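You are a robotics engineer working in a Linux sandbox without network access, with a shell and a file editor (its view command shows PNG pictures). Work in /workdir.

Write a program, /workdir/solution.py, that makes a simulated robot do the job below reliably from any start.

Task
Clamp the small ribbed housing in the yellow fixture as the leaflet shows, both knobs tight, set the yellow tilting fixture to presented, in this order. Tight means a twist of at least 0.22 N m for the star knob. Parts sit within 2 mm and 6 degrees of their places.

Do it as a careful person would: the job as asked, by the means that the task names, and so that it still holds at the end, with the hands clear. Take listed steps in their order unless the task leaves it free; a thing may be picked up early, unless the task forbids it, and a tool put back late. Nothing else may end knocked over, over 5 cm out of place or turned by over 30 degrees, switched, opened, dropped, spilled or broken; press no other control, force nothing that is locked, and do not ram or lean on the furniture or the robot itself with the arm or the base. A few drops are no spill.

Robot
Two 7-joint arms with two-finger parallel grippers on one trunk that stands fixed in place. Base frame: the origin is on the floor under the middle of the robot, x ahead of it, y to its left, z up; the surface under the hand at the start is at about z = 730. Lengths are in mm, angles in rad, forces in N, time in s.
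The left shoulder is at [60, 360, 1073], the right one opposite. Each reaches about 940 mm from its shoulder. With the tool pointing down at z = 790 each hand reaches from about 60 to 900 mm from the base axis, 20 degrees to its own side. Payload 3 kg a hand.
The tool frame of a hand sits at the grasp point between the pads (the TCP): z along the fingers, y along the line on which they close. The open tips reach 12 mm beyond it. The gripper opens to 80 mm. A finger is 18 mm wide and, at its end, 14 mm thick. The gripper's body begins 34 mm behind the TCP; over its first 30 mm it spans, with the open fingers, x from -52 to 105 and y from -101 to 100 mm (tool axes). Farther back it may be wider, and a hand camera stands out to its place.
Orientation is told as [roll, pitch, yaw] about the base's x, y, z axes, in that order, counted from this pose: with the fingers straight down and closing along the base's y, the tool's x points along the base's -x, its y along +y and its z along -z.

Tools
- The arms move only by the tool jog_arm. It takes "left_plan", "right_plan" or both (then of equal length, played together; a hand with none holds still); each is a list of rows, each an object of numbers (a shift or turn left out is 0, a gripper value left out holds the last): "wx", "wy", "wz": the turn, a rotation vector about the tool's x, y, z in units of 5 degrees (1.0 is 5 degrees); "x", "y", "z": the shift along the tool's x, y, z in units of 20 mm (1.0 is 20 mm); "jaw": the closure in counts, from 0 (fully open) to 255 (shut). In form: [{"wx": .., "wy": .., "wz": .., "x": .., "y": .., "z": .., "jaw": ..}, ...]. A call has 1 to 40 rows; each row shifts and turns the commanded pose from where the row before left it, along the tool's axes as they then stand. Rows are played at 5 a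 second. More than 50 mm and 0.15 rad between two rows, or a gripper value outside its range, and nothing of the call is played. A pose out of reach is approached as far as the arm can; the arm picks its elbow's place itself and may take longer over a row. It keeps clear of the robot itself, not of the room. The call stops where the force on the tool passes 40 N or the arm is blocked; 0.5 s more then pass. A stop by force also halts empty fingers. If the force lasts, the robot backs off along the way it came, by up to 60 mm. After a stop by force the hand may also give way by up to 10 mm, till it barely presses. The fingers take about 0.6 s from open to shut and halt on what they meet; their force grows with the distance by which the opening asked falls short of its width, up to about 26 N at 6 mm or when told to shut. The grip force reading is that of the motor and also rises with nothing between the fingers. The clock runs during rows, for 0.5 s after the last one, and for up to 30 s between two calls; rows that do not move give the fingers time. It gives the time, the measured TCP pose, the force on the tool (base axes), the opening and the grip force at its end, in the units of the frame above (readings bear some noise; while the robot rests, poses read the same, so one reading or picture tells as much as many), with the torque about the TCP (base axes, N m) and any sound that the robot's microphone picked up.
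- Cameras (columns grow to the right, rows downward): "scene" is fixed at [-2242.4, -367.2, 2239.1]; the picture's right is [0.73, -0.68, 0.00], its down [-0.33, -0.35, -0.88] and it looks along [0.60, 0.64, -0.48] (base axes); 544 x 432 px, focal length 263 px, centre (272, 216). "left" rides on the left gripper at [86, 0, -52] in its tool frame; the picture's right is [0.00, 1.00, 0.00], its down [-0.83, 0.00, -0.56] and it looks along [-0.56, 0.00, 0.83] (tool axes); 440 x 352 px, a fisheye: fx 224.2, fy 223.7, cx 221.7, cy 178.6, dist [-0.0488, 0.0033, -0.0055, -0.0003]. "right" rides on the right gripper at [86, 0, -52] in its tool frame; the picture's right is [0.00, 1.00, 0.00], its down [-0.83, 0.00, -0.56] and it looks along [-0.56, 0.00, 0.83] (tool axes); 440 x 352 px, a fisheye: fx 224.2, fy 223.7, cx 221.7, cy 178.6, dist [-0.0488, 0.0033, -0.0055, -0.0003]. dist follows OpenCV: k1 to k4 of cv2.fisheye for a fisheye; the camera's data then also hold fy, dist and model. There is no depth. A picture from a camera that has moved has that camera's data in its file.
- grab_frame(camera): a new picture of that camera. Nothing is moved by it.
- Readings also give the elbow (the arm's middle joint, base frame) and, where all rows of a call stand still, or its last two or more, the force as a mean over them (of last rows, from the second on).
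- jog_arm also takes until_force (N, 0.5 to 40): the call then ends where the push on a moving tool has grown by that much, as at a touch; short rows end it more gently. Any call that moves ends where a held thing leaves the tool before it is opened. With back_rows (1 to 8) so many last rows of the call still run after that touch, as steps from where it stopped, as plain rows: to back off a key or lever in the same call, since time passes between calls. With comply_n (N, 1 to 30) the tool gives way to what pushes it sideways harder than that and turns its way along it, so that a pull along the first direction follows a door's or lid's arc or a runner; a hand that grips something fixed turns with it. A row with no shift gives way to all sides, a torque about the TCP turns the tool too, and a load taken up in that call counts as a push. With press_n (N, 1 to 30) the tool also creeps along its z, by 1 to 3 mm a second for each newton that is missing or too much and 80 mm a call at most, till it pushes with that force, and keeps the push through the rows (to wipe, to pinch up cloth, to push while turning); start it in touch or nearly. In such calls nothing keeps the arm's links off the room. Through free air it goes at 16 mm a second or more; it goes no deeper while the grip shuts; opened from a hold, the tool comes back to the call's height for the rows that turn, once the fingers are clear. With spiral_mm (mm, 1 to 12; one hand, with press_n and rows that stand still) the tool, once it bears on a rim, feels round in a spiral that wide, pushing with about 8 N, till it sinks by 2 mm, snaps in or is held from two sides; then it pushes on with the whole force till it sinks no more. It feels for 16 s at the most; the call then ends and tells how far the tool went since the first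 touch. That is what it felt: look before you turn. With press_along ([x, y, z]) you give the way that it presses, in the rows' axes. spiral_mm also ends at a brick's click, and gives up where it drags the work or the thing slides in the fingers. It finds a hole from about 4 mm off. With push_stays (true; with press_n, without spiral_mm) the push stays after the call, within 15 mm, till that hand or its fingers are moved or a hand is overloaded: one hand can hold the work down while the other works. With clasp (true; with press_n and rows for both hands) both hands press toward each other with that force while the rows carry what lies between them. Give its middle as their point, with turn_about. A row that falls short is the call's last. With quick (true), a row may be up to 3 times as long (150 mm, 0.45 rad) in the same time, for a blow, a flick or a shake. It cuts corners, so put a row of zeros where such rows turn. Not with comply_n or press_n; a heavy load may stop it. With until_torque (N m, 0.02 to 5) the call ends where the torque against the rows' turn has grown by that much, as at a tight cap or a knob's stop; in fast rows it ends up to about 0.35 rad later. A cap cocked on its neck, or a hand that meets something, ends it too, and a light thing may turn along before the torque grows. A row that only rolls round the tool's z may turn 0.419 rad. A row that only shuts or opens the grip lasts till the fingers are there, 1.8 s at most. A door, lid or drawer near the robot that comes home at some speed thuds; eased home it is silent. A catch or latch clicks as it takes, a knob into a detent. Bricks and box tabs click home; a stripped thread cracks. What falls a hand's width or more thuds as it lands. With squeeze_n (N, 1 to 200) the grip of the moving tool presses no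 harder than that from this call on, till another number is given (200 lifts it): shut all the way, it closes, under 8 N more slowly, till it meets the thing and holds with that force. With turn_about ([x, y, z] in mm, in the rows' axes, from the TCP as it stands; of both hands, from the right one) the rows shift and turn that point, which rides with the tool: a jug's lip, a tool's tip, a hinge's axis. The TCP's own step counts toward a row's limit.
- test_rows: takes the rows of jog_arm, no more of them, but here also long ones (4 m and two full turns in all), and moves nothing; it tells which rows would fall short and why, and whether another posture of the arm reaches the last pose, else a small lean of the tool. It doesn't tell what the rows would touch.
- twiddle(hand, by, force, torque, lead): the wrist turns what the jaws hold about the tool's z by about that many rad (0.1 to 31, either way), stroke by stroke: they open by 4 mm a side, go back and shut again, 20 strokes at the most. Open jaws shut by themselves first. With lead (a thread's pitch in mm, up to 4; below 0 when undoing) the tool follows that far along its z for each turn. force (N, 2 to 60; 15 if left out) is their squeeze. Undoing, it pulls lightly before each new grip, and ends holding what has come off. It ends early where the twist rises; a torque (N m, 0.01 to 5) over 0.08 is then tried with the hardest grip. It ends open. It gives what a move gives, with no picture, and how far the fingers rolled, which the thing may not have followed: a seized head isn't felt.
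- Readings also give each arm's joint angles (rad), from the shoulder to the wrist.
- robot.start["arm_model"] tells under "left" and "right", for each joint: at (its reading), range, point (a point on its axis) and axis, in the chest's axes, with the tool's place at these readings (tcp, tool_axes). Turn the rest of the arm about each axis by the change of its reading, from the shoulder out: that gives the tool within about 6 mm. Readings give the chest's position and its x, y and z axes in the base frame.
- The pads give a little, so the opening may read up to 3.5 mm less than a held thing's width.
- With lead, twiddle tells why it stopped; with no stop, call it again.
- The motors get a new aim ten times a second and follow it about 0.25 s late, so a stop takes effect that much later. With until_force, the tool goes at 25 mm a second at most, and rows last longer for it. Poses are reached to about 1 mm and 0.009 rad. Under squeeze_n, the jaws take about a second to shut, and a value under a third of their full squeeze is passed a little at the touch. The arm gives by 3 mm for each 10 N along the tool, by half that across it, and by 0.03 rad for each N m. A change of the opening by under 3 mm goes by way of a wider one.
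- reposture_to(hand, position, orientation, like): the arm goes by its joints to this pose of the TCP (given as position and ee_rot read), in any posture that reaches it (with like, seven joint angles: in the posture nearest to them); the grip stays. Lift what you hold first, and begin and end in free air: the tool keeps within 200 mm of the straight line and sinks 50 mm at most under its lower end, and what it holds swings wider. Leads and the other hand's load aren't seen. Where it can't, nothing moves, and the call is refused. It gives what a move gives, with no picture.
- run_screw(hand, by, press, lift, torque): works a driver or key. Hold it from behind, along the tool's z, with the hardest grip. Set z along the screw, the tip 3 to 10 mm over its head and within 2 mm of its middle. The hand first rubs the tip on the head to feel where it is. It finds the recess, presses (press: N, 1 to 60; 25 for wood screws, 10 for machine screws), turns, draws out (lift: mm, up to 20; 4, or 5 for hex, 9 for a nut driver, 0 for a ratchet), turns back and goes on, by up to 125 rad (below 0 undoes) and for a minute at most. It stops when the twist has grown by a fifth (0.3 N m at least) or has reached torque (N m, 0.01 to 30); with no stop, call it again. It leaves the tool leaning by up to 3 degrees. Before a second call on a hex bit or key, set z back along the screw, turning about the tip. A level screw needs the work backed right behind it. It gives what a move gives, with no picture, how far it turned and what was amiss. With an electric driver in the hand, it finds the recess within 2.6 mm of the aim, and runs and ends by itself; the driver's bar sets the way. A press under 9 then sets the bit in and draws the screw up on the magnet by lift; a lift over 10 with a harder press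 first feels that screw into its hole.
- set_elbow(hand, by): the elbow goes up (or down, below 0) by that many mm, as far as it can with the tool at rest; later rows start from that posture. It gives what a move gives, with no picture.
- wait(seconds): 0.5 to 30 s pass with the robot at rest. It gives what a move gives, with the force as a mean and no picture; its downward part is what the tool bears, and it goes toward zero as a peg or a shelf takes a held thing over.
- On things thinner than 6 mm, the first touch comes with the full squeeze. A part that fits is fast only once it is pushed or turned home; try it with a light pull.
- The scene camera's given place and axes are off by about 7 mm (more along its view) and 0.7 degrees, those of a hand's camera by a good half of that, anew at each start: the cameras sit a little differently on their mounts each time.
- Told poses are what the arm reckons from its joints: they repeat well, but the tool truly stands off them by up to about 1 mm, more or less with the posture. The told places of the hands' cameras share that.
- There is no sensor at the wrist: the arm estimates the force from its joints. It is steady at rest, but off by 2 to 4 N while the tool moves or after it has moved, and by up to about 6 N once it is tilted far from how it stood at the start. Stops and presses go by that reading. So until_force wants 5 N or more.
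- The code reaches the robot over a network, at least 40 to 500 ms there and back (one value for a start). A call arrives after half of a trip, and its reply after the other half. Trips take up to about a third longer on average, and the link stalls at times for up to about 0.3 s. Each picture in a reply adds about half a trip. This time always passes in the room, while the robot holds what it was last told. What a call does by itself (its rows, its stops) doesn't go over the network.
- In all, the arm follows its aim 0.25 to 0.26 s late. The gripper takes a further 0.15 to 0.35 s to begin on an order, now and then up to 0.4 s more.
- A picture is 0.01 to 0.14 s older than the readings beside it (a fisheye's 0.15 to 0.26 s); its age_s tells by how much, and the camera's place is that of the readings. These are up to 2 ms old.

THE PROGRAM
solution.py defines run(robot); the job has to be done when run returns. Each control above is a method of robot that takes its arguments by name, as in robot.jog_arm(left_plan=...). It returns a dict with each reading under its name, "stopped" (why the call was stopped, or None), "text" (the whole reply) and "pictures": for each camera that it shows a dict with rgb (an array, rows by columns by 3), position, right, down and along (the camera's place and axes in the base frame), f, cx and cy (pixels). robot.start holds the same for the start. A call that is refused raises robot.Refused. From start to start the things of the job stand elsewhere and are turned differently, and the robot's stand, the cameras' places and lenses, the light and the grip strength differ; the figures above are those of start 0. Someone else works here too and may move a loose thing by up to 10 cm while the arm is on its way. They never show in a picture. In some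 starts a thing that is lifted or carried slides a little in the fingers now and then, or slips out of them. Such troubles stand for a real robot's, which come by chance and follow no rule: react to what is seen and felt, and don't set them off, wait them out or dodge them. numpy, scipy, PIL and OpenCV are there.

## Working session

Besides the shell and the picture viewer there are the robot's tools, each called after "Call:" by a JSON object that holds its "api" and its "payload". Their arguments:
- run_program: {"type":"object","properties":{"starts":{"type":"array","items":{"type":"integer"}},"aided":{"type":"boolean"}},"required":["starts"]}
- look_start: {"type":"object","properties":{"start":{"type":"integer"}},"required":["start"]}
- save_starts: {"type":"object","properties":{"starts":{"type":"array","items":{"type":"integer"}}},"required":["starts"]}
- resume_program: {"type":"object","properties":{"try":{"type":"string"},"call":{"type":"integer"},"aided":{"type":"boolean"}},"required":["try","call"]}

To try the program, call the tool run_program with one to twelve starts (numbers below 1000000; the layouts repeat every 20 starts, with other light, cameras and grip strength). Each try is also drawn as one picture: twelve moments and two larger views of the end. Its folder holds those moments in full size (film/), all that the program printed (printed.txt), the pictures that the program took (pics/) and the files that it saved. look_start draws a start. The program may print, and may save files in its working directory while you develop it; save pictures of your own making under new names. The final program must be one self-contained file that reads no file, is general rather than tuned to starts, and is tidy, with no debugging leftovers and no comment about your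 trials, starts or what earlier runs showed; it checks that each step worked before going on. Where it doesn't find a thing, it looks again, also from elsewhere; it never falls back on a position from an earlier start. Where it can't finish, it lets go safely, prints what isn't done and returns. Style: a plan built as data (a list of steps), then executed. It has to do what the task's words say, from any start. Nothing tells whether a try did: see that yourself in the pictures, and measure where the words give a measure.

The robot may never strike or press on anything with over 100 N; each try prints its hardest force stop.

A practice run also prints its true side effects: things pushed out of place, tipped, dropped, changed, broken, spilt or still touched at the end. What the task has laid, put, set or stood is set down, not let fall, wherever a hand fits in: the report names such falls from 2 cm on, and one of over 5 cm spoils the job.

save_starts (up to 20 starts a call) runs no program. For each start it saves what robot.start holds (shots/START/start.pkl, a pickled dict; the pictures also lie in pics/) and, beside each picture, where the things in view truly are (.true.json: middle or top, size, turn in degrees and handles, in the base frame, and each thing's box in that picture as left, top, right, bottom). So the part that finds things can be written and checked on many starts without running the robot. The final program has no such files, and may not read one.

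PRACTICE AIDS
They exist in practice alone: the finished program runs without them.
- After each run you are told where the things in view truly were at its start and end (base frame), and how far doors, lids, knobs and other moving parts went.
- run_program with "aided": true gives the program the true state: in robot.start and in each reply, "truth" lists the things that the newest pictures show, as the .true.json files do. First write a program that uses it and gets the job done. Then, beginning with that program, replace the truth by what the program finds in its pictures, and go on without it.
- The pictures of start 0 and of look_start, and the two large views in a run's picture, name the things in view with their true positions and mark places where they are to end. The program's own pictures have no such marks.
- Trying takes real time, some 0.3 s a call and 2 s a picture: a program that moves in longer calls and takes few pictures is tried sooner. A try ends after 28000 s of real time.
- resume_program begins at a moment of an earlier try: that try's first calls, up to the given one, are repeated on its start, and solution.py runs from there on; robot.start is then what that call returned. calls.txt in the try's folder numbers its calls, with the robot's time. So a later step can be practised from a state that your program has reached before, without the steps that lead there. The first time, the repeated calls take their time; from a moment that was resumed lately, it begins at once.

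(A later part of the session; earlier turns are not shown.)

```bash
cd /workdir/dev; cat src/30_view.py src/40_find.py
```

```text
# ---------------------------------------------------------------- pictures

def edge_directions(colours):
    """For each cell, the direction of its edge as a doubled angle; shorter for a faint edge."""
    smooth = cv2.GaussianBlur(np.sqrt(np.maximum(colours, 0)), (0, 0), 0.6)
    dx, dy = np.gradient(smooth, axis=(0, 1))
    xx, yy, xy = (dx * dx).mean(-1), (dy * dy).mean(-1), (dx * dy).mean(-1)
    return np.stack([xx - yy, 2 * xy], axis=-1) / (xx + yy + 0.015 ** 2)[..., None]


class View:
    """One picture of a hand's fisheye camera."""

    def __init__(self, picture, arm, width):
        self.arm, self.width = arm, width
        self.focal = np.array([picture["f"], picture["fy"]], float)
        self.centre = np.array([picture["cx"], picture["cy"]], float) - 0.5
        self.distortion = np.r_[np.asarray(picture["dist"], float)[::-1], 1.0]
        axes = np.array([picture["right"], picture["down"], picture["along"]], float).T
        self.told = frame(picture["position"], Rotation.from_matrix(axes).as_rotvec(degrees=True))
        self.tool = self.told @ inverse(CAMERA)
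        self.hand = placed(palm() + fingers(width), self.tool)
        rgb = cv2.GaussianBlur(np.asarray(picture["rgb"], np.float32), (0, 0), 0.7)
        self.size = np.array(rgb.shape[1::-1])
        table_grey = np.median(rgb[40:200:4, 90:350:4].reshape(-1, 3), axis=0)
        self.rgb = rgb / max(table_grey.mean(), 20.0)
        self.directions = cv2.GaussianBlur(edge_directions(self.rgb), (0, 0), 2.0)

    @property
    def camera(self):
        return self.told @ self.arm.mount

    def pixels(self, local):
        """Where points given in the camera's axes appear."""
        off_axis = np.hypot(local[..., 0], local[..., 1]) + 1e-9
        angle = np.minimum(np.arctan2(off_axis, local[..., 2]), 1.3)
        bent = angle * np.polyval(self.distortion, angle ** 2)
        return local[..., :2] * (bent / off_axis)[..., None] * self.focal + self.centre

    def project(self, points):
        return self.pixels(apply(inverse(self.camera), points))

    def shows(self, points, blockers=(), border=4):
        """Which points are in the picture and hidden by neither the hand nor a blocker."""
        pixels = self.project(points)
        seen = np.all((pixels > border) & (pixels < self.size - 1 - border), axis=-1)
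        seen &= np.linalg.norm(pixels - self.centre, axis=-1) < IMAGE_CIRCLE - border
        eye = self.camera[:3, 3]
        for box in itertools.chain(self.hand, blockers):
            seen[seen] = ~box.hides(eye, points[seen])
        return seen

    def colours(self, pixels):
        pixels = pixels.astype(np.float32)
        return cv2.remap(self.rgb, pixels[..., 0], pixels[..., 1], cv2.INTER_LINEAR,
                         borderMode=cv2.BORDER_REPLICATE)

    def facing(self, edges, pose, blockers=()):
        """Those edges of a model at a pose that this picture can show."""
        toward = unit(apply(inverse(pose), self.camera[:3, 3]) - edges.points)
        cap, wall = np.sum(edges.cap * toward, axis=1) > 0.1, np.sum(edges.wall * toward, axis=1) > 0
        edges = edges[np.where(edges.tint.any(axis=1), cap ^ wall, cap | wall)]
        return edges[self.shows(apply(pose, edges.points), blockers)]

    def agreement(self, edges, poses):
        """How well a model's edges run along the picture's, for many poses in the camera's axes."""
        turns, shifts = poses[:, :3, :3].transpose(0, 2, 1), poses[:, None, :3, 3]
        here, ahead = (self.pixels(points @ turns + shifts)
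                       for points in (edges.points, edges.points + 0.3 * edges.along))
        right, down = np.moveaxis(unit(ahead - here), -1, 0)
        seen = cv2.remap(self.directions, here.astype(np.float32), None, cv2.INTER_LINEAR)
        return np.sum(seen[..., 0] * (right ** 2 - down ** 2) - seen[..., 1] * 2 * right * down, 1)

    def trace(self, edges, to_camera):
        """The edges' pixels and their unit normals in the picture, which point inward."""
        here = self.pixels(apply(to_camera, edges.points))
        along = unit(self.pixels(apply(to_camera, edges.points + 0.3 * edges.along)) - here)
        return here, along[:, ::-1] * [1, -1]

    def contrast(self, edges, here, inward, offsets):
        """How sharply the colour changes across each edge, at these offsets from it."""
        line = here[:, None] + offsets[:, None] * inward[:, None]
        across, along = 0.75 * inward[:, None], inward[:, None, ::-1] * [1, -1]
        ahead, behind = (sum(self.colours(line + sign * across + k * along) for k in (-1, 0, 1)) / 3
                         for sign in (1, -1))
        change = (ahead - behind) / np.sqrt((ahead + behind).mean(-1, keepdims=True) / 2 + 0.05)
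        tinted = np.maximum(np.sum(change * edges.tint[:, None], axis=-1), 0)
        plain = np.sqrt(np.mean(change ** 2, axis=-1))
        return np.where(edges.tint.any(axis=1)[:, None], tinted, plain)

    def find(self, edges, to_camera, reach):
        """For each edge the nearby pixel that matches best, its normal, and a weight."""
        here, inward = self.trace(edges, to_camera)
        offsets = np.arange(-reach - 0.5, reach + 0.6, 0.5)
        strength = self.contrast(edges, here, inward, offsets)
        before, at, after = strength[:, :-2], strength[:, 1:-1], strength[:, 2:]
        merit = np.where((at > before) & (at >= after), at / (at + 4 * FAINT), 0)
        merit = merit * np.exp(-(offsets[1:-1] / reach) ** 2)
        best = np.arange(len(edges)), merit.argmax(axis=1)
        bend = np.maximum(2 * at[best] - before[best] - after[best], 1e-9)
        offset = offsets[1:-1][best[1]] + np.clip((after - before)[best] / bend / 4, -0.3, 0.3)
        weight = (merit[best] > 0) * at[best] ** 2 / (at[best] ** 2 + FAINT ** 2)
        return here + offset[:, None] * inward, inward, weight


Fit = namedtuple("Fit", "values support count")
PLAINLY_SEEN = 0.4


def fit_edges(sights, to_camera, spread, reaches=(6, 4, 3, 2, 2), start=None):
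    """Adjust parameters till a model's edges lie on those in the pictures.

    `sights` pairs views with the edges that they show; `to_camera(values, view)` gives the
    model's pose in a view's camera; `spread` tells how far each value may be from zero.
    The result's support is the share of the edges that were found where they belong.
    """
    spread = np.asarray(spread, float)
    values = np.zeros(len(spread)) if start is None else np.array(start, float)
    sights = [(view, edges) for view, edges in sights if len(edges)]
    if not sights:
        return Fit(values, 0.0, 0)
    for reach in reaches:
        found = [view.find(edges, to_camera(values, view), reach) for view, edges in sights]
        target, inward, weight = (np.concatenate(column) for column in zip(*found))

        def misses(trial):
            pixels = [view.pixels(apply(to_camera(trial, view), edges.points))
                      for view, edges in sights]
            return np.sum((np.concatenate(pixels) - target) * inward, axis=1)

        miss = misses(values)
        slope = np.stack([(misses(values + step) - miss) / 0.02
                          for step in 0.02 * np.eye(len(values))], axis=1)
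        change = np.zeros(len(values))
        for _ in range(6):
            trust = weight / (1 + ((miss + slope @ change) / (0.25 * reach)) ** 2) ** 2
            change = -np.linalg.solve(slope.T * trust @ slope + np.diag(spread ** -2.0),
                                      slope.T * trust @ miss + values / spread ** 2)
        values = values + change
    support = np.mean(weight * np.exp(-(misses(values) / 0.8) ** 2))
    return Fit(values, support, len(weight))


# ---------------------------------------------------------------- finding things

class Chart:
    """A level grid on which several pictures are redrawn as if seen from straight above."""

    def __init__(self, x, y, cell):
        self.cell = cell
        self.xs, self.ys = np.arange(*x, cell), np.arange(*y, cell)

    @classmethod
    def around(cls, place, reach, cell):
        return cls(*((middle - reach, middle + reach) for middle in place[:2, 3]), cell)

    def points(self, z):
        return np.stack(np.broadcast_arrays(self.xs[:, None], self.ys, z), axis=-1)

    def blend(self, views, z, feature, blockers=()):
        """The mean of a feature of the pictures at a height; nearer views count more."""
        points, total, weights = self.points(z), 0.0, 0.0
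        for view in views:
            seen = cv2.erode(view.shows(points, blockers).astype(np.uint8), np.ones((3, 3)))
            ray = view.camera[:3, 3] - points
            weight = seen * (ray[..., 2] / np.sum(ray ** 2, axis=-1)) ** 4
            total = total + weight[..., None] * feature(view.colours(view.project(points)))
            weights = weights + weight
        return (total / np.maximum(weights, 1e-30)[..., None]).astype(np.float32), weights > 0

    def peaks(self, field, stencil, yaws, count, spacing):
        """The best places (score, x, y, yaw) of a stencil, given by yaw as points and weights."""
        scores = []
        for yaw in yaws:
            points, weights = stencil(yaw)
            cells = np.round(points[:, :2] / self.cell).astype(int)
            reach = np.abs(cells).max(axis=0)
            kernel = np.zeros((*(2 * reach + 1), field.shape[2]), np.float32)
            np.add.at(kernel, tuple((cells + reach).T), weights)
            scores.append(sum(cv2.filter2D(field[..., c], -1, kernel[..., c],
                                           borderType=cv2.BORDER_CONSTANT)
                              for c in range(field.shape[2])))
        best, which = np.max(scores, axis=0), np.argmax(scores, axis=0)
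        found = []
        for _ in range(count):
            i, j = np.unravel_index(best.argmax(), best.shape)
            found.append((best[i, j], self.xs[i], self.ys[j], yaws[which[i, j]]))
            best[np.hypot(self.xs[:, None] - self.xs[i], self.ys - self.ys[j]) < spacing] = -np.inf
        return found


def patches(*areas):
    """A stencil from rectangles (x, y, weight); each adds its mean times its weight."""
    grids = [Chart(x, y, 1.5).points(0).reshape(-1, 3) for x, y, _ in areas]
    weights = np.concatenate([np.full(len(grid), area[2] / len(grid))
                              for grid, area in zip(grids, areas)])
    return lambda yaw: (apply(flat(0, 0, 0, yaw), np.vstack(grids)), weights[:, None])


def yellowness(colours):
    share = (colours @ YELLOW) / (colours.mean(axis=-1) + 0.1)
    return np.clip((share[..., None] - 0.2) / 0.25, 0, 1)


def brightness(colours):
    return np.log(colours[..., :1] + 0.05)


def spot_fixture(views):
    """The fixture's rough pose, from its yellow plate, or None."""
    chart = Chart((200, 1000), (-700, 700), 4.0)
    field, _ = chart.blend(views, TABLE + PLATE_TOP, yellowness)
    plate = patches(((-52, 52), (-120, 120), 1), ((-76, -56), (-120, 120), -0.5),
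                    ((56, 76), (-120, 120), -0.25), ((-50, -25), (124, 144), -0.125),
                    ((-50, -25), (-144, -124), -0.125))
    score, x, y, yaw = chart.peaks(field, plate, np.arange(-45, 46, 3), 1, 0)[0]
    return flat(x, y, TABLE, yaw) if score > 0.4 else None


def fit_cameras(views, fixture):
    """How one arm's camera sits on its mount, and where the fixture is, from views of it."""
    def fitted(pose):
        mount = np.eye(4)
        for _ in range(2):
            blockers = placed(FIXTURE_BLOCKERS, pose)
            sights = [(view, view.facing(FIXTURE_EDGES, pose, blockers)) for view in views]
            fit = fit_edges(
                sights, lambda v, view: inverse(view.told @ nudge(v)) @ pose @ flat(*v[6:]),
                (4, 4, 4, 0.5, 0.5, 0.5, 10, 10, 0.5, 3), (12, 9, 6, 4, 3, 2, 2),
                np.r_[mount[:3, 3], turn_of(mount), np.zeros(4)])
            mount, found = nudge(fit.values), pose @ flat(*fit.values[6:])
            pose = flat(*found[:2, 3], TABLE, yaw_of(found))
        return mount, found, fit.support

    guesses = [flat(*(fixture[:2, 3] + shift), TABLE, yaw_of(fixture))
               for shift in ((0, 0), (6, 6), (-6, 6), (6, -6), (-6, -6))]
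    return max(map(fitted, guesses), key=lambda result: result[2])


def fit_on_table(views, edges, pose, blockers, spread, reaches, within=np.eye(4)):
    """Shift and turn a thing on the table till it fits the pictures. Returns pose and fit."""
    def moved(values):
        return flat(*(pose[:3, 3] + [*values[:2], 0]), values[2]) @ frame(turn=turn_of(pose))

    sights = [(view, view.facing(edges, pose @ within, blockers)) for view in views]
    fit = fit_edges(sights, lambda values, view: inverse(view.camera) @ moved(values) @ within,
                    spread, reaches)
    return moved(fit.values), fit


def spot_leaflets(views, fixture):
    """The poses of the leaflets, from the feet of their bright faces."""
    chart = Chart((450, 1120), (-1000, 700), 4.0)
    blockers = fixture_boxes(fixture)
    field, seen = chart.blend(views, TABLE, brightness, blockers)
    table = np.median(field[seen & (np.linalg.norm(chart.points(TABLE) - fixture[:3, 3], axis=-1) < 280)])
    field = np.clip((field - table - 0.15) / 0.12, -1, 1) * seen[..., None]
    width = LEAFLET_HALF_WIDTH
    foot = patches(((2, 24), (-width, width), 0.25), ((24, 120), (-width, width), 0.25),
                   ((-24, -2), (-width, width), -0.4),
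                   ((2, 24), (width, width + 50), -0.05), ((2, 24), (-width - 50, -width), -0.05))
    found = []
    for score, x, y, yaw in chart.peaks(field, foot, np.arange(-30, 31, 2), 3, 1.8 * width):
        pose, fit = fit_on_table(views, LEAFLET_EDGES, flat(x, y, TABLE, yaw), blockers, (10, 20, 2),
                                 (12, 9, 6, 4, 3), LEAFLET_FACE)
        if score > 0.58:
            found.append(pose)
    return found


def outline_stencil(edges):
    def stencil(yaw):
        turn = flat(0, 0, 0, yaw)
        along = apply(turn, edges.along)
        weights = np.c_[along[:, 1] ** 2 - along[:, 0] ** 2, -2 * along[:, 0] * along[:, 1]]
        return apply(turn, edges.points), weights / len(edges)
    return stencil


def has_its_colour(view, kind, pose):
    """Whether the top of what lies at a pose has a kind's colour, as against the table round it."""
    top, table = (np.median(view.colours(view.project(apply(pose, points))[None])[0], axis=0)
                  for points in (kind.touches, [(*point, 0) for point in circle(0, 0, 45)]))
    ratio = top / np.maximum(table, 0.01)
    shade, yellow = ratio.mean(), ratio @ YELLOW / max(ratio.mean(), 0.01)
    return all(low < value < high for value, (low, high) in zip((shade, yellow), kind.look[1:]))


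def spot_parts(views, kind, chart, blockers):
    """The parts of a kind that lie on the table in these pictures, the clearest first."""
    heights = kind.edges.points[:, 2]
    field, _ = chart.blend(views, TABLE + heights.max(), edge_directions, blockers)
    stencil = outline_stencil(kind.edges[heights == heights.max()])
    found = []
    for score, x, y, yaw in chart.peaks(field, stencil, np.arange(0, kind.period, 6), 5, 30):
        pose = flat(x, y, TABLE, yaw)
        showing = [view for view in views if view.shows(raised(pose, kind.height)[None, :3, 3], blockers)[0]]
        nearest = sorted(showing, key=lambda view: apart(view.camera, pose)[0])[:3]
        if score > kind.look.score and any(has_its_colour(view, kind, pose) for view in nearest):
            close = apart(nearest[0].camera, pose)[0] < 240
            pose, _ = fit_on_table(nearest, kind.edges, pose, blockers + placed(kind.walls, pose),
                                   (2, 2, 4), (6, 4, 3, 2, 2) if close else (3, 2, 2))
            found.append(Thing(kind, pose))
    return found


def strangers(views, chart, fixture, known, size):
    """Points round the fixture where the pictures show something of a size that is not known."""
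    def edginess(colours):
        return np.linalg.norm(edge_directions(colours), axis=-1, keepdims=True) ** 4

    grown = [Box(*((-half, half) for half in box.half + 6), pose=box.middle) for box in known]
    field, _ = chart.blend(views, TABLE, edginess, grown)
    field[WORK_ZONE.at(fixture).distance(chart.points(TABLE)) > 0] = 0
    window = patches(*(((-half, half), (-half, half), half / size / 3)
                       for half in (0.75 * size, size, 1.25 * size)))
    return [np.array([x, y, TABLE]) for score, x, y, _ in chart.peaks(field, window, [0], 3, 2 * size)
            if score > 0.05]


def fit_part(views, kind, pose, blockers):
    """A part's pose on the table, and how much of it the pictures bear out beyond chance."""
    for reaches in ((6, 4, 3), (3, 2, 2)):
        pose, fit = fit_on_table(views, kind.edges, pose, blockers + placed(kind.walls, pose),
                                 (3, 3, 5), reaches)
    return pose, fit


def identify(views, name, spot, blockers):
    """The part of a name that lies at a spot, whichever way up, or None."""
    found = []
    for kind in (kind for kind in KINDS if kind.name == name):
        radius = radius_of(kind)
        reach = 3 * round(4 + radius / 6)
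        shifts = np.array([frame(point) for point in
                           Chart(*[(-reach, reach + 1)] * 2, 3.0).points(0).reshape(-1, 3)])
        guesses = []
        for yaw in np.arange(0, kind.period, 240 / radius):
            pose, scores = flat(*spot, yaw), np.zeros(len(shifts))
            for view in views:
                edges = view.facing(kind.edges[::3], pose, blockers + placed(kind.walls, pose))
                if len(edges):
                    scores += view.agreement(edges, inverse(view.camera) @ shifts @ pose)
            guesses.append((scores.max(), shifts[scores.argmax()] @ pose))
        for _, guess in sorted(guesses, key=lambda guess: guess[0])[-3:]:
            pose, fit = fit_part(views, kind, guess, blockers)
            if fit.support > PLAINLY_SEEN and any(has_its_colour(view, kind, pose) for view in views):
                found.append(((fit.support - 0.2) * fit.count, Thing(kind, pose)))
    return max(found, key=lambda entry: entry[0], default=(0, None))[1]


def fit_near(view, edges, pose, blockers, spread, reaches=(6, 4, 3, 2, 2)):
    """Move a model a little, in its own axes, till it fits a picture. Returns pose and fit."""
    camera = inverse(view.camera)
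    fit = fit_edges([(view, view.facing(edges, pose, blockers))],
                    lambda values, _: camera @ pose @ nudge(values), spread, reaches)
    return pose @ nudge(fit.values), fit


def tilt_seen(views, fixture):
    """By how many degrees the fixture's plate, with the housing on it, is tilted."""
    top = HOUSING.edges[HOUSING.edges.points[:, 2] == HOUSING.height]
    edges = PLATE_EDGES + top.at(flat(*ON_PINS.place, *ON_PINS.turns))

    def fitted(guess):
        def to_camera(values, view):
            return inverse(view.camera) @ fixture @ tilted(guess + values[0]) @ frame(values[1:])

        sights = [(view, view.facing(edges, fixture @ tilted(guess))) for view in views]
        fit = fit_edges(sights, to_camera, (4, 0.3, 1, 0.3))
        return fit.support, guess + fit.values[0]

    return max(map(fitted, np.arange(0, LEVER_TRAVEL + 1, 5)))[1]


SLIDES = np.array([(x, y, z, 0, pitch, 0) for x in np.arange(-12, 12.1, 1.5) for y in (-1, 0, 1)
                   for z in np.arange(-3, 15.1, 1.5) for pitch in (-4, 0, 4)])
SLIDE_POSES = np.array([nudge(slide) for slide in SLIDES])


def fit_in_hand(view, kind, held):
    """A held part's pose in the tool's frame, and its fit; it may have slid since it was `held`.

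    One picture tells depth poorly, so the part keeps its depth unless it has plainly moved.
    """
    camera = inverse(CAMERA @ view.arm.mount)
    spin = 15 if kind.name == KNOB.name else 2

    def shown(values):
        pose = view.tool @ nudge(values) @ held
        return view.facing(kind.edges, pose, placed(kind.walls, pose))

    def fitted(values, spread):
        for reaches in ((6, 4, 3), (3, 2, 2)):
            fit = fit_edges([(view, shown(values))], lambda v, _: camera @ nudge(v) @ held,
                            spread, reaches, values)
            values = fit.values
        return fit

    scores = view.agreement(shown(np.zeros(6)), camera @ SLIDE_POSES @ held)
    slid = []
    for _ in range(4):
        slide = SLIDES[scores.argmax()]
        slid.append(fitted(slide, (6, 1.5, 6, 1.5, 2, spin)))
        scores[np.linalg.norm((SLIDES - slide) * [1, 1, 1, 0, 0.5, 0], axis=1) < 3.5] = -np.inf
    fit = max(slid, key=lambda fit: fit.support * fit.count)
    kept = fitted(np.zeros(6), (2, 1.5, 0.1, 1, 0.7, spin))
    if abs(kept.values[0]) < 3 and kept.support * kept.count > 0.85 * fit.support * fit.count:
        fit = kept
    return nudge(fit.values) @ held, fit
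```

```bash
cd /workdir/dev; cat src/50_arm.py src/70_bench.py src/90_plan.py
```

```text
# ---------------------------------------------------------------- the arms

SHOULDERS = {"left": (60.0, 360.0, 1073.0), "right": (60.0, -360.0, 1073.0)}
TWIST_RANGE = {"left": (-209.0, 119.0), "right": (-119.0, 209.0)}
WRIST_REACH, FLANGE_DEPTH, WRIST_OFFSET = 714.0, 207.0, 88.0
UPPER_ARM, FOREARM, FOREARM_CRANK = 326.6, 392.8, 12.1
# Balls round the forearm: how far back from the wrist, how far toward the other arm, and radius.
FOREARM_BALLS = np.array([(0, 0, 65), (0, 85, 62), (75, 80, 55), (150, 55, 60), (220, 0, 70)])
TWIST_MARGIN = 14.0
TOUCH = 8.0
CRAMPED, FAR = 7.0, 50.0


def tool_at(x, y, z, yaw=0.0, pitch=0.0):
    """A pose of the tool. With yaw and pitch zero it points down, the camera toward -x."""
    return flat(x, y, z, yaw) @ frame(turn=(0, pitch, 0)) @ POINTING_DOWN


def row_between(a, b):
    step = inverse(a) @ b
    values = np.r_[step[:3, 3] / 20, turn_of(step) / 5]
    return dict(zip(("x", "y", "z", "wx", "wy", "wz"), map(float, values)))


def jaw_row(width):
    return {"jaw": int(np.clip(round(255 * (1 - width / FULLY_OPEN)), 0, 255))}


class Arm:
    """One arm: its reach, its pose as far as it is known, and its calls to the robot."""

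    def __init__(self, robot, side):
        self.robot, self.side = robot, side
        self.shoulder = np.array(SHOULDERS[side])
        self.mount = np.eye(4)
        self.bias = np.zeros(3)
        self.reading = dict(robot.start)
        self.shunned = []
        self.pose = self.measured()

    def read(self, name):
        return np.array(self.reading[f"{self.side}_{name}"], float)

    @property
    def width(self):
        return float(self.read("gripper_width"))

    def measured(self):
        turn = Rotation.from_euler("xyz", self.read("ee_rot")).as_rotvec(degrees=True)
        return frame(self.read("position") + self.bias, turn) @ POINTING_DOWN

    def wrist(self, pose):
        """The wrist's place, and how far the last joint is turned, for poses of the tool."""
        x, y, z, tip = np.moveaxis(np.asarray(pose)[..., :3, :], -1, 0)
        flange = tip - FLANGE_DEPTH * z
        a, b = (np.sum((self.shoulder - flange) * axis, axis=-1) for axis in (x, y))
        inward = unit(a[..., None] * x + b[..., None] * y)
        middle = np.mean(TWIST_RANGE[self.side])
        return flange + WRIST_OFFSET * inward, middle + wrapped(np.degrees(np.arctan2(b, a)) - middle)

    def forearm(self, poses):
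        """The centres of the forearm's balls for poses of the tool, with the elbow up."""
        wrist, z = self.wrist(poses)[0], poses[:, :3, 2]
        for _ in range(2):
            span = np.linalg.norm(self.shoulder - wrist, axis=1, keepdims=True)
            line = (self.shoulder - wrist) / span
            cosine = (span ** 2 + FOREARM ** 2 - UPPER_ARM ** 2) / (2 * span * FOREARM)
            rise = np.arccos(np.clip(cosine, -1, 1)) + math.radians(FOREARM_CRANK)
            back = line * np.cos(rise) + unit(UP - line * line[:, 2:]) * np.sin(rise)
            across = unit(np.cross(back, z))
            wrist = poses[:, :3, 3] - FLANGE_DEPTH * z + WRIST_OFFSET * np.cross(z, across)
        axes = np.stack([back, np.sign(self.shoulder[1]) * across], axis=1)
        return wrist[:, None] + FOREARM_BALLS[:, :2] @ axes

    def stretch(self, pose):
        return np.linalg.norm(self.wrist(pose)[0] - self.shoulder, axis=-1)

    def reaches(self, pose, slack=0.0):
        low, high = TWIST_RANGE[self.side]
        twist, margin = self.wrist(pose)[1], TWIST_MARGIN - slack
        return ((self.stretch(pose) <= WRIST_REACH + slack / 3)
                & (twist >= low + margin) & (twist <= high - margin))

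    def shuns(self, poses):
        """Which poses are close to one that the arm has failed to come to."""
        close = np.zeros(len(poses), bool)
        for failed in self.shunned:
            close |= np.linalg.norm((poses - failed)[:, :3] * [50, 50, 50, 1], axis=(1, 2)) < 20
        return close

    def clearances(self, poses, balls, boxes):
        """For each pose of the tool, the least gap between the boxes and the forearm or the balls
        that the tool carries."""
        poses = np.asarray(poses)
        centres = balls[:, :3] @ poses[:, :3, :3].transpose(0, 2, 1) + poses[:, None, :3, 3]
        centres = np.concatenate([centres, self.forearm(poses)], axis=1)
        radii = np.r_[balls[:, 3], FOREARM_BALLS[:, 2]]
        least = np.full(len(poses), FAR)
        for box in boxes:
            near = np.linalg.norm(centres - box.middle[:3, 3], axis=-1) < (
                np.linalg.norm(box.half) + radii + least[:, None])
            gaps = np.full(near.shape, np.inf)
            gaps[near] = box.distance(centres[near])
            least = np.minimum(least, (gaps - radii).min(axis=1))
        return least

    def drawn_in(self, pose):
        """The pose, moved level toward the shoulder as far as the arm's length asks."""
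        for _ in range(200):
            if self.stretch(pose) <= WRIST_REACH - 5:
                break
            toward = (self.shoulder - self.wrist(pose)[0]) * [1, 1, 0]
            pose = shifted(pose, 3 * unit(toward))
        return pose

    def coordinates(self, pose):
        """Position, swing away from upright, and the yaw that the last joint's range allows."""
        axis = pose[:3, 2]
        swing = unit(np.cross(axis, UP)) * math.degrees(math.acos(np.clip(-axis[2], -1, 1)))
        yaw = yaw_of(frame(turn=-swing) @ pose @ POINTING_DOWN)
        wrist, twist = self.wrist(pose)
        about = math.degrees(math.atan2(*(wrist - self.shoulder)[1::-1])) + twist
        return np.r_[pose[:3, 3], swing, about + wrapped(yaw - about)]

    def path(self, poses, step=40.0, turn=7.0):
        """Poses from the first of these through the others, in small steps."""
        path = [poses[0]]
        for a, b in itertools.pairwise(map(self.coordinates, poses)):
            angle = np.linalg.norm((b - a)[3:6]) + abs((b - a)[6])
            count = math.ceil(max(np.linalg.norm((b - a)[:3]) / step, angle / turn) - 1e-3)
            for c in np.linspace(a, b, count + 1)[1:]:
                path.append(frame(c[:3], c[3:6]) @ tool_at(0, 0, 0, c[6]))
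        return path

    def call(self, control, **arguments):
        try:
            reply = getattr(self.robot, control)(**arguments)
        except self.robot.Refused as refusal:
            raise Trouble(f"the {self.side} arm refused a call: {refusal}") from refusal
        self.reading.update(reply)
        return reply

    def play(self, rows, **options):
        """Play rows. Returns why they were stopped, or None."""
        for first in range(0, len(rows), 40):
            plan = {f"{self.side}_plan": rows[first:first + 40]}
            stopped = self.call("jog_arm", **plan, **options)["stopped"]
            if stopped:
                self.pose = self.measured()
                if "left the tool" in stopped:
                    raise Slip(f"something slipped from the {self.side} hand")
                return stopped
        return None

    def glide(self, *poses, step=40.0, turn=7.0, **options):
        """Go straight through these poses. Returns why the move was stopped, or None."""
        path = self.path([self.pose, *poses], step, turn)
        if len(path) < 2:
            return None
        stopped = self.play([row_between(a, b) for a, b in itertools.pairwise(path)] + [{}], **options)
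        if not stopped:
            distance, angle = apart(self.measured(), path[-1])
            if distance > 8 or angle > 3:
                self.pose = self.measured()
                return f"it fell {distance:.0f} mm and {angle:.0f} degrees short"
            self.pose = path[-1]
        return stopped

    def go(self, *poses, **options):
        """Like glide, where nothing should be in the way; if something is, the arm backs off."""
        path = self.path([self.pose, *poses], 10.0, 2.0)
        stopped = self.glide(*poses, **options)
        if stopped:
            reached = np.argmin([sum(apart(pose, self.pose)) for pose in path])
            self.glide(path[max(reached - 5, 0)])
            raise Trouble(f"the {self.side} arm was stopped: {stopped}")

    def feel(self, goal, step=5.0):
        """Go gently toward a pose till something bears against the tool. Returns the distance left."""
        for _ in range(4):
            before = self.pose
            if not self.glide(goal, step=step, until_force=TOUCH) or apart(before, self.pose)[0] < 2:
                break
        return apart(self.pose, goal)[0]

    def slide_on(self, goal):
        """Lower a held part over its pin or stud; if it lands on the tip, feel round for the hole."""
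        self.feel(raised(goal, -5), step=3)
        if self.pose[2, 3] - goal[2, 3] > 3:
            self.play([{}] * 3, press_n=TOUCH, spiral_mm=4, press_along=(-self.pose[2, :3]).tolist())
            self.pose = self.measured()
        return self.pose[2, 3] - goal[2, 3] <= 3 and distance_between(self.pose, goal) < 4.5

    def raise_elbow(self):
        """The elbow drifts sideways as the arm moves; the clearances hold with it upright."""
        sideways = unit(np.cross(self.forearm(self.pose[None])[0, 0] - self.shoulder, UP))
        if abs((self.read("elbow") - self.shoulder) @ sideways) > 10:
            self.call("set_elbow", hand=self.side, by=300)

    def could_follow(self, poses):
        """Ask the robot whether the arm can go from here through these poses."""
        path = self.path([self.pose, *poses], 250.0, 45.0)
        rows = [row_between(a, b) for a, b in itertools.pairwise(path)][:40] or [{}]
        try:
            reply = self.robot.test_rows(**{f"{self.side}_plan": rows})
        except self.robot.Refused:
            return False
        return "short" not in reply["text"]

    def set_jaws(self, width):
        self.play([jaw_row(width), {}, {}])
        return self.width

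    def roll(self, angle, rate, jaws=None, **options):
        """Roll about the tool's z, advancing as a right-hand thread would; first set the jaws."""
        count = math.ceil(abs(angle) / rate - 1e-6)
        step = flat(0, 0, THREAD_PITCH * angle / 360 / max(count, 1), angle / max(count, 1))
        rows = [row_between(np.eye(4), step)] * count
        stopped = self.play(([] if jaws is None else [jaw_row(jaws), {}]) + rows + [{}], **options)
        if not stopped:
            self.pose = self.pose @ np.linalg.matrix_power(step, count)
        return stopped

    def look(self):
        """A new picture; the camera's place also tells the tool's pose best."""
        picture = self.call("grab_frame", camera=self.side)["pictures"][self.side]
        view = View(picture, self, self.width)
        self.pose = view.tool
        self.bias = self.pose[:3, 3] - self.read("position")
        return view


def viewpoints(arm, spot, boxes):
    """A few poses from which an arm's camera sees a spot on the table from different sides."""
    poses, sides = [], []
    for height, yaw in itertools.product((100, 140, 190, 250), range(0, 360, 20)):
        pose = arm.drawn_in(tool_at(*spot[:2], TABLE + height, yaw))
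        eye = (pose @ CAMERA)[:3, 3]
        side = unit((eye - spot)[:2])
        if (all(side @ other < 0.1 for other in sides) and arm.reaches(pose)
                and not any(box.hides(eye, spot + 15 * UP) for box in boxes)
                and arm.clearances([pose], hand_balls(FULLY_OPEN), boxes)[0] > 15):
            poses.append(pose)
            sides.append(side)
    return sorted(poses, key=lambda pose: arm.coordinates(pose)[6])


def table_up_to(height):
    return Box((200, 1400), (-1400, 1400), (TABLE - 300, TABLE + height))


# Ways up from a pose: straight, or drifting to one side by so much for each mm of height.
ASCENTS = [UP] + [(*point, 1.0) for drift in (0.2, 0.5) for point in circle(0, 0, drift)[::6]]


def route(arm, start, goal, balls, boxes):
    """Poses that lead from start to goal: up, across as low as is clear, and down. Or None."""
    across = boxes + [table_up_to(LOOSE_HEIGHT)]

    def clear(poses, things, gap):
        path = arm.path(poses, 10.0, 5.0)
        return (arm.reaches(path, slack=10.0)[1:-1].all()
                and arm.clearances(path, balls, things).min() >= gap)

    def top_of(pose, z, ascents, margin):
        height = z - pose[2, 3]
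        tops = [arm.drawn_in(shifted(pose, height * np.array(way))) for way in ascents] if height > 0 else [pose]
        gap = min(arm.clearances([pose], balls, boxes)[0] - 18 / margin, margin / 3)
        free = itertools.compress(tops, arm.clearances(tops, balls, across) >= margin)
        return next((top for top in free if clear([pose, top], boxes, gap)), None)

    heights = np.arange(min(start[2, 3], goal[2, 3]), TABLE + 440, 20.0)
    for (ascents, margin), z in itertools.product(((ASCENTS[:1], 12), (ASCENTS, 12), (ASCENTS, 5)), heights):
        first, last = top_of(start, z, ascents, margin), top_of(goal, z, ascents, margin)
        if first is not None and last is not None:
            middle = (arm.coordinates(first) + arm.coordinates(last)) / 2
            halfway = arm.drawn_in(frame(middle[:3], middle[3:6]) @ tool_at(0, 0, 0, middle[6]))
            if clear([first, halfway, last], across, margin):
                return [first, halfway, last, goal]
    return None


# ---------------------------------------------------------------- what stands where

class Bench:
    """What is known of the table: the fixture, the leaflets, and the parts, loose or seated."""

    def __init__(self):
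        self.fixture = None
        self.leaflets, self.loose, self.seated = [], [], {}

    def standing(self):
        leaflets = [box for pose in self.leaflets for box in placed(LEAFLET, pose)]
        return fixture_boxes(self.fixture) + leaflets + boxes_of(self.seated.values())

    def boxes(self, without=None):
        return self.standing() + boxes_of(thing for thing in self.loose if thing is not without)

    def forget(self, gone):
        self.loose = [thing for thing in self.loose if thing is not gone]

    def due(self, kind):
        """How many parts of a kind should be lying on the table."""
        return STOCK[kind.name] - sum(thing.kind.name == kind.name for thing in self.seated.values())

    def lying(self, kind):
        return [thing for thing in self.loose if thing.kind.name == kind.name]

    def lacks(self, kind):
        return len(self.lying(kind)) < self.due(kind)

    def notice(self, views, around, reach):
        """Bring the upright loose parts up to date with what some pictures show round a place."""
        def remoteness(thing, others):
            return min((distance_between(thing.pose, other.pose) for other in others), default=np.inf)

        chart, zone, loose = Chart.around(around, reach, 2.0), WORK_ZONE.at(self.fixture), []
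        for kind in filter(self.due, (HOUSING, STRAP, KNOB)):
            fallen = [thing for thing in self.lying(kind) if thing.kind.righting]
            seen = [thing for thing in spot_parts(views, kind, chart, self.standing())
                    if remoteness(thing, fallen) > 20 and zone.distance(thing.pose[:3, 3]) < 20]
            unseen = [thing for thing in self.lying(kind) if remoteness(thing, seen) > 20]
            unseen.sort(key=lambda thing: -remoteness(thing, seen))
            loose += (seen + unseen)[:self.due(kind)]
        self.loose = loose

    def look_again(self, view, thing):
        """A part as a closer picture shows it, turned as near to its old pose as its symmetry
        allows; None if it is no longer there."""
        self.forget(thing)
        pose, fit = fit_part([view], thing.kind, thing.pose, self.standing())
        if fit.support > 0.8 * PLAINLY_SEEN:
            self.loose.append(Thing(thing.kind, pose))
        self.notice([view], thing.pose, 150)
        for other in self.loose:
            turn = wrapped(yaw_of(other.pose) - yaw_of(thing.pose), thing.kind.period)
            if other.kind is thing.kind and distance_between(other.pose, thing.pose) < 12 and abs(turn) < 15:
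                self.forget(other)
                self.loose.append(Thing(other.kind, flat(*other.pose[:3, 3], yaw_of(thing.pose) + turn)))
                return self.loose[-1]
        return None

    def fixture_in(self, view, hidden_by=()):
        """The fixture's pose as one picture shows it; this cancels the arm's own small errors."""
        blockers = placed(FIXTURE_BLOCKERS, self.fixture) + boxes_of([*self.seated.values(), *hidden_by])
        pose, fit = fit_near(view, FIXTURE_EDGES, self.fixture, blockers, (1, 1, 0.7, 0.15, 0.15, 0.2), (4, 3, 2, 2))
        return pose if fit.support > 0.4 else self.fixture

    def shows_seated(self, view, thing):
        """Whether a picture shows a part at a pose on the fixture; a knob may have any yaw."""
        kind = thing.kind
        pose = self.fixture_in(view, [thing]) @ inverse(self.fixture) @ thing.pose
        blockers = placed(FIXTURE_BLOCKERS, self.fixture) + placed(kind.walls, pose)
        fits = [fit_near(view, kind.edges, pose @ flat(0, 0, 0, yaw), blockers, (1, 1, 0.5, 1, 1, 4))[1]
                for yaw in (range(0, 60, 10) if kind is KNOB else [0])]
        fit = max(fits, key=lambda fit: fit.support)
        return fit.support > PLAINLY_SEEN and np.abs(fit.values[:5]).max() < 3.5


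# ---------------------------------------------------------------- the plan

Step = namedtuple("Step", "text action arguments", defaults=[()])
TRIES = 6

PLAN = [
    Step("find the fixture", Job.find_fixture),
    Step("look over the table", Job.survey),
    Step("set the housing on its pins", Job.install, [ON_PINS]),
    Step("lay the left strap", Job.install, [LEFT_STRAP]),
    Step("lay the right strap", Job.install, [RIGHT_STRAP]),
    Step("put on the left knob", Job.install, [LEFT_KNOB]),
    Step("run the left knob down", Job.run_down, [LEFT_KNOB]),
    Step("put on the right knob", Job.install, [RIGHT_KNOB]),
    Step("run the right knob down", Job.run_down, [RIGHT_KNOB]),
    Step("tighten the right knob", Job.tighten, [RIGHT_KNOB]),
    Step("tighten the left knob", Job.tighten, [LEFT_KNOB]),
    Step("try the right knob again", Job.tighten, [RIGHT_KNOB]),
    Step("tilt the fixture to presented", Job.present),
    Step("take the hands away", Job.park),
]


def run(robot):
    job = Job(robot)
    for number, step in enumerate(PLAN):
        for _ in range(TRIES):
            if succeeds(step.action, job, *step.arguments):
                break
            for _ in range(TRIES):
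                if succeeds(job.recover):
                    break
        else:
            succeeds(job.park)
            print("Not done:", "; ".join(step.text for step in PLAN[number:]))
            return
    print("Done: the housing is clamped and the fixture is presented.")
```

```bash
cd /workdir/dev; cat src/60_grasp.py
```

```text
# ---------------------------------------------------------------- choosing grasps

# `held` is the part's pose in the tool's frame; `opening` is the jaws' width on the way in.
Grasp = namedtuple("Grasp", "cost arm thing grip held opening")
# A carry ends on the part's seat or, if not `seated`, on the table. If it has a `trail` of tool
# poses, the part is not lifted but drawn along by a fingertip.
Carry = namedtuple("Carry", "cost grasp destination seated trail", defaults=[()])
PAD_MIDDLE = frame((0, 0, 5))
TILTS = (0, 5, -5, 10, -10, 15, -15, 20, -20, 25, -25, 30, -30, 37, -37, 45, -45)
LEAST_GAP, EASY_GAP, HOVER = 2.5, 9.0, 60.0
DETOUR_COST, DRAG_COST = 6.0, 14.0
DRAG_STEP, DRAG_PRESS, EDGE_SLOPE = 8.0, 3.0, 13.0


def tool_pose(grasp):
    return grasp.thing.pose @ inverse(grasp.held)


def approach_gaps(arm, poses, opening, boxes, own=()):
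    """How much room the hand has on the upright way down to each pose; less if out of reach.

    Only the fingers may come near the table and the boxes in `own`.
    """
    beyond = np.maximum(arm.stretch(poses) - WRIST_REACH, 0)
    free = arm.reaches(poses) & arm.reaches(raised(poses, HOVER)) & ~arm.shuns(poses)
    gaps = np.where(free, EASY_GAP, -15 - beyond)
    gaps[free] = arm.clearances(poses[free], BODY_BALLS, [table_up_to(3), *own])
    for height in np.linspace(0, HOVER, 4):
        room = arm.clearances(raised(poses[free], height), hand_balls(opening), boxes)
        gaps[free] = np.minimum(gaps[free], room)
        free = gaps >= LEAST_GAP
    return np.minimum(gaps, EASY_GAP)


def approach_costs(arm, poses, opening, boxes, own=()):
    """Zero for a pose that is easy to come to, infinite for one that is not possible."""
    gaps = approach_gaps(arm, poses, opening, boxes, own)
    strain = np.maximum(arm.stretch(poses) - WRIST_REACH + 24, 0) / 15
    crossing = np.maximum(-poses[:, 1, 3] / arm.shoulder[1], 0)
    return np.where(gaps >= LEAST_GAP, 0.15 * (EASY_GAP - gaps) ** 2 + strain + crossing, np.inf)


@functools.cache
def hold(grip_height, grip, tilt):
    """A part's pose in the tool's frame; the tool is tilted about the line on which it closes."""
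    slant = math.radians(abs(tilt))
    height = max(grip_height, 2 + 7 * math.cos(slant) + 9 * math.sin(slant))
    return PAD_MIDDLE @ inverse(tool_at(grip.x, 0, height, grip.yaw, tilt))


def tilt_cost(tilt):
    """A tilt is a nuisance, the more so if it gives the camera a grazing view of the part."""
    return abs(tilt) / 10 + max(-tilt - 10, 0) / 6


def grasps(arms, thing, boxes, square=True):
    """The ways to take a thing from the table, the easiest first."""
    found, grips = [], [grip for grip in thing.kind.grips if grip.square == square]
    for arm, width in itertools.product(arms, sorted({grip.width for grip in grips})):
        choices = [(grip, tilt) for grip in grips if grip.width == width for tilt in TILTS]
        holds = [hold(thing.kind.grip_height, *choice) for choice in choices]
        openings = [min(width + spare, FULLY_OPEN) for spare in (24, 13)]
        costs = np.array([approach_costs(arm, thing.pose @ inverse(holds), opening, boxes, boxes_of([thing]))
                          for opening in openings]) + [[0], [0.7]]
        found += [Grasp(cost.min() + tilt_cost(tilt), arm, thing, grip, held, openings[cost.argmin()])
                  for cost, held, (grip, tilt) in zip(costs.T, holds, choices) if cost.min() < np.inf]
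    return sorted(found, key=lambda grasp: grasp.cost)


def release_width(width):
    return min(width + 16, FULLY_OPEN)


def carries(options, destinations, boxes, seated, count):
    """The easiest few ways to bring a thing to one of the destinations with one of the grasps."""
    found = []
    for grasp in options:
        if len(found) >= count and grasp.cost >= found[count - 1].cost:
            break
        poses = np.asarray(destinations) @ inverse(grasp.held)
        costs = (approach_costs(grasp.arm, poses, release_width(grasp.grip.width), boxes)
                 + np.abs(grasp.arm.wrist(poses)[1]) / 400)
        if costs.min() < np.inf:
            found.append(Carry(grasp.cost + costs.min(), grasp, destinations[costs.argmin()], seated))
            found.sort(key=lambda carry: carry.cost)
    return found[:count]


def free_spots(arms, fixture, boxes):
    """Roomy places on the table before and beside the fixture, the nearest to both arms first."""
    spots = apply(fixture, Chart((-280, 41), (-320, 321), 40.0).points(0).reshape(-1, 3))
    room = np.min([box.distance(spots + 10 * UP) for box in boxes], axis=0)
    spots = spots[(room > 85) & (spots[:, 0] > 370)]
    return sorted(spots, key=lambda spot: max(np.linalg.norm(spot - arm.shoulder) for arm in arms))


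def detours(arms, options, seats, fixture, boxes):
    """Ways to bring a thing to a place on the table from which it can go to its seat."""
    kind = options[0].thing.kind
    for spot in free_spots(arms, fixture, boxes)[:4]:
        stops = [flat(*spot, yaw) for yaw in range(0, kind.period, kind.period // 6)]
        stops = [stop @ flat(0, 0, 0, yaw) for stop in stops
                 if any(carry.cost < DETOUR_COST for carry in carries(
                     grasps(arms, Thing(kind, stop), boxes), seats, boxes, True, 1))
                 for yaw in range(0, 360, kind.period)]
        found = carries(options, stops, boxes, False, 3) if stops else []
        if found:
            return [carry._replace(cost=carry.cost + DETOUR_COST) for carry in found]
    return []


def rightings(arms, thing, fixture, boxes):
    """Ways to set a fallen part down so that it can be righted or, failing that, in the open."""
    (turn, _, _, shove), found = thing.kind.righting, []
    options = grasps(arms, thing, boxes)
    for rest, extra in ((resting(thing.kind, frame(turn=turn)), 0), (np.eye(4), DETOUR_COST)):
        for yaw in range(0, 360, 180 if shove else 30):
            swept = boxes + [box for y, _ in shove[-1:]
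                             for box in placed(boxes, frame(apply(flat(0, 0, 0, yaw), (0, -y, 0))))]
            stops = [flat(*spot, yaw) @ rest for spot in free_spots(arms, fixture, swept)[:3]]
            found += [carry._replace(cost=carry.cost + DETOUR_COST + extra)
                      for carry in (carries(options, stops, swept, False, 1) if stops else [])]
        if found:
            break
    return found


class Fingertip:
    """The ways in which a hand's shut fingers can rest on a point of a thing, and draw it along.

    The hand is slanted by (yaw, pitch, roll) and touches with its lowest corner or, if a `line`
    is given, with a nearly level edge that runs along that line.
    """

    def __init__(self, arm, thing, touch, boxes, line=None):
        self.arm, self.thing, self.boxes, self.line = arm, thing, boxes, line
        self.point = apply(thing.pose, touch)
        limits = np.array([180, 45, 32 if line is None else EDGE_SLOPE])
        slants = np.random.default_rng(0).uniform(-limits, limits, (1500, 3))
        for scatter in (8, 6, 4, 3, 2):
            slants = self.scattered(slants[self.roomiest(slants)[0]], scatter)
        best, gaps = self.roomiest(slants)
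        self.slants, self.gap = slants[best[gaps >= LEAST_GAP]], gaps[0]

    @staticmethod
    def scattered(slants, by):
        """Ten of each slant: itself and nine that differ a little."""
        noise = np.random.default_rng(0).normal(0, by, (len(slants), 10, 3))
        return (slants[:, None] + noise * (np.arange(10) > 0)[:, None]).reshape(-1, 3)

    def poses(self, slants, shifts):
        turns = Rotation.from_euler("ZYX", slants, degrees=True).as_matrix() @ POINTING_DOWN[:3, :3]
        ends = (14, -14) if self.line is None else [0]
        corners = list(itertools.product((9, -9), ends, [12])) @ turns.transpose(0, 2, 1)
        lowest = corners[np.arange(len(turns)), corners[..., 2].argmin(axis=1)]
        poses = np.tile(np.eye(4), (len(turns), 1, 1))
        poses[:, :3, :3], poses[:, :3, 3] = turns, self.point + shifts - lowest
        return poses

    def roomiest(self, slants, shift=(0, 0, 0)):
        """The indices of the slants that leave the hand most room, and their gaps."""
        poses = self.poses(slants, shift)
        if self.line is None:
            fit = np.abs(slants[:, 1:]).min(axis=1) > 6
        else:
            fit = (np.abs(slants[:, 2]) < EDGE_SLOPE) & (np.abs(poses[:, :3, 1] @ self.line) > 0.9)
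        gaps = np.full(len(slants), -np.inf)
        gaps[fit] = approach_gaps(self.arm, poses[fit], 0, self.boxes,
                                  placed(boxes_of([self.thing]), frame(shift)))
        best = np.argsort(-gaps, kind="stable")[:20]
        return best, gaps[best]

    def trail(self, heading):
        """The longest run of poses that draws the thing along a heading; the hand may pivot."""
        body = np.vstack([box.balls(5) for box in boxes_of([self.thing])])
        trails, shifts = self.slants[:, None], np.outer(np.arange(0, 240, DRAG_STEP), heading)
        for shift in shifts[1:]:
            slants = self.scattered(trails[:, -1], 1.5)
            best, gaps = self.roomiest(slants, shift)
            best = best[gaps >= LEAST_GAP]
            room = min((box.distance(body[:, :3] + shift) - body[:, 3]).min() for box in self.boxes)
            if not len(best) or room < 4:
                break
            trails = np.concatenate([trails[best // 10], slants[best, None]], axis=1)
        return self.poses(trails[0], shifts[:trails.shape[1]])

    def carry(self, trail, there, cost):
        grasp = Grasp(0, self.arm, self.thing, None, inverse(trail[0]) @ self.thing.pose, 0)
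        return Carry(cost, grasp, there, False, trail)


def possible(tips):
    return sorted((tip for tip in tips if len(tip.slants)), key=lambda tip: -tip.gap)


def drags(arms, thing, fixture, boxes):
    """Ways to draw a thing along the table with a fingertip, to where it can be gripped."""
    headings = [(fixture @ flat(0, 0, 0, turn))[:3, 0] for turn in range(0, 360, 30)]
    if thing.kind is KNOB:
        # It stands on a narrow hub, and would topple under a corner.
        tips = possible(Fingertip(arm, thing, KNOB.height * UP, boxes, line)
                        for arm in arms for line in headings[:6])
    else:
        tips = possible(Fingertip(arm, thing, touch, boxes)
                        for arm in arms for touch in thing.kind.touches)
    ways, found = [], []
    for heading in headings:
        usable = [tip for tip in tips if tip.line is None or abs(tip.line @ heading) > 0.99]
        trails = [(tip.trail(heading), tip, heading) for tip in usable[:2]]
        ways += sorted(trails, key=lambda way: len(way[0]))[-1:]
    for steps, (trail, tip, heading) in itertools.product((3, 5, 8, 12, 16, 20, 25), ways):
        if steps < len(trail) and not any(carry.cost < DRAG_COST + 3 for carry in found):
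            there = Thing(thing.kind, shifted(thing.pose, steps * DRAG_STEP * heading))
            found += [tip.carry(trail[:steps + 1], there.pose, DRAG_COST + then.cost)
                      for square in (True, False)
                      for then in grasps(arms, there, boxes, square)[:1]]
    return found


def strokes(arms, thing, boxes):
    """Ways to right a fallen part where it lies, by drawing a fingertip across its top."""
    touch = max(thing.kind.touches, key=lambda touch: touch[2])
    tips = possible(Fingertip(arm, thing, touch, boxes) for arm in arms)
    trails = [(tip.trail(thing.pose[:3, :3] @ heading)[:4], tip)
              for tip in tips for heading in thing.kind.righting.strokes]
    return [tip.carry(trail, thing.pose, DRAG_COST) for trail, tip in trails if len(trail) > 2]


def easiest_carry(arms, bench, seat):
    """The easiest way to bring a part to a seat or, failing that, to a better place. Or None."""
    seats = [bench.fixture @ flat(*seat.place, turn) for turn in seat.turns]

    def straight(thing, boxes):
        if thing.kind.righting:
            return []
        return carries(grasps(arms, thing, boxes), seats, boxes, True, 1)

    def by_detour(thing, boxes):
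        if thing.kind.righting:
            return rightings(arms, thing, bench.fixture, boxes)
        rough = [grasp._replace(cost=grasp.cost + 1) for grasp in grasps(arms, thing, boxes, False)]
        options = sorted(grasps(arms, thing, boxes) + rough, key=lambda grasp: grasp.cost)
        return detours(arms, options, seats, bench.fixture, boxes) if options else []

    def by_drag(thing, boxes):
        if thing.kind.righting and thing.kind.righting.strokes:
            return strokes(arms, thing, boxes)
        return drags(arms, thing, bench.fixture, boxes)

    found = []
    for ways, worth in ((straight, 0), (by_detour, DETOUR_COST), (by_drag, DRAG_COST + 3)):
        for thing in bench.lying(seat.kind):
            if not any(carry.cost < worth for carry in found):
                found += ways(thing, bench.boxes(without=thing))
    return min(found, key=lambda carry: carry.cost, default=None)
```

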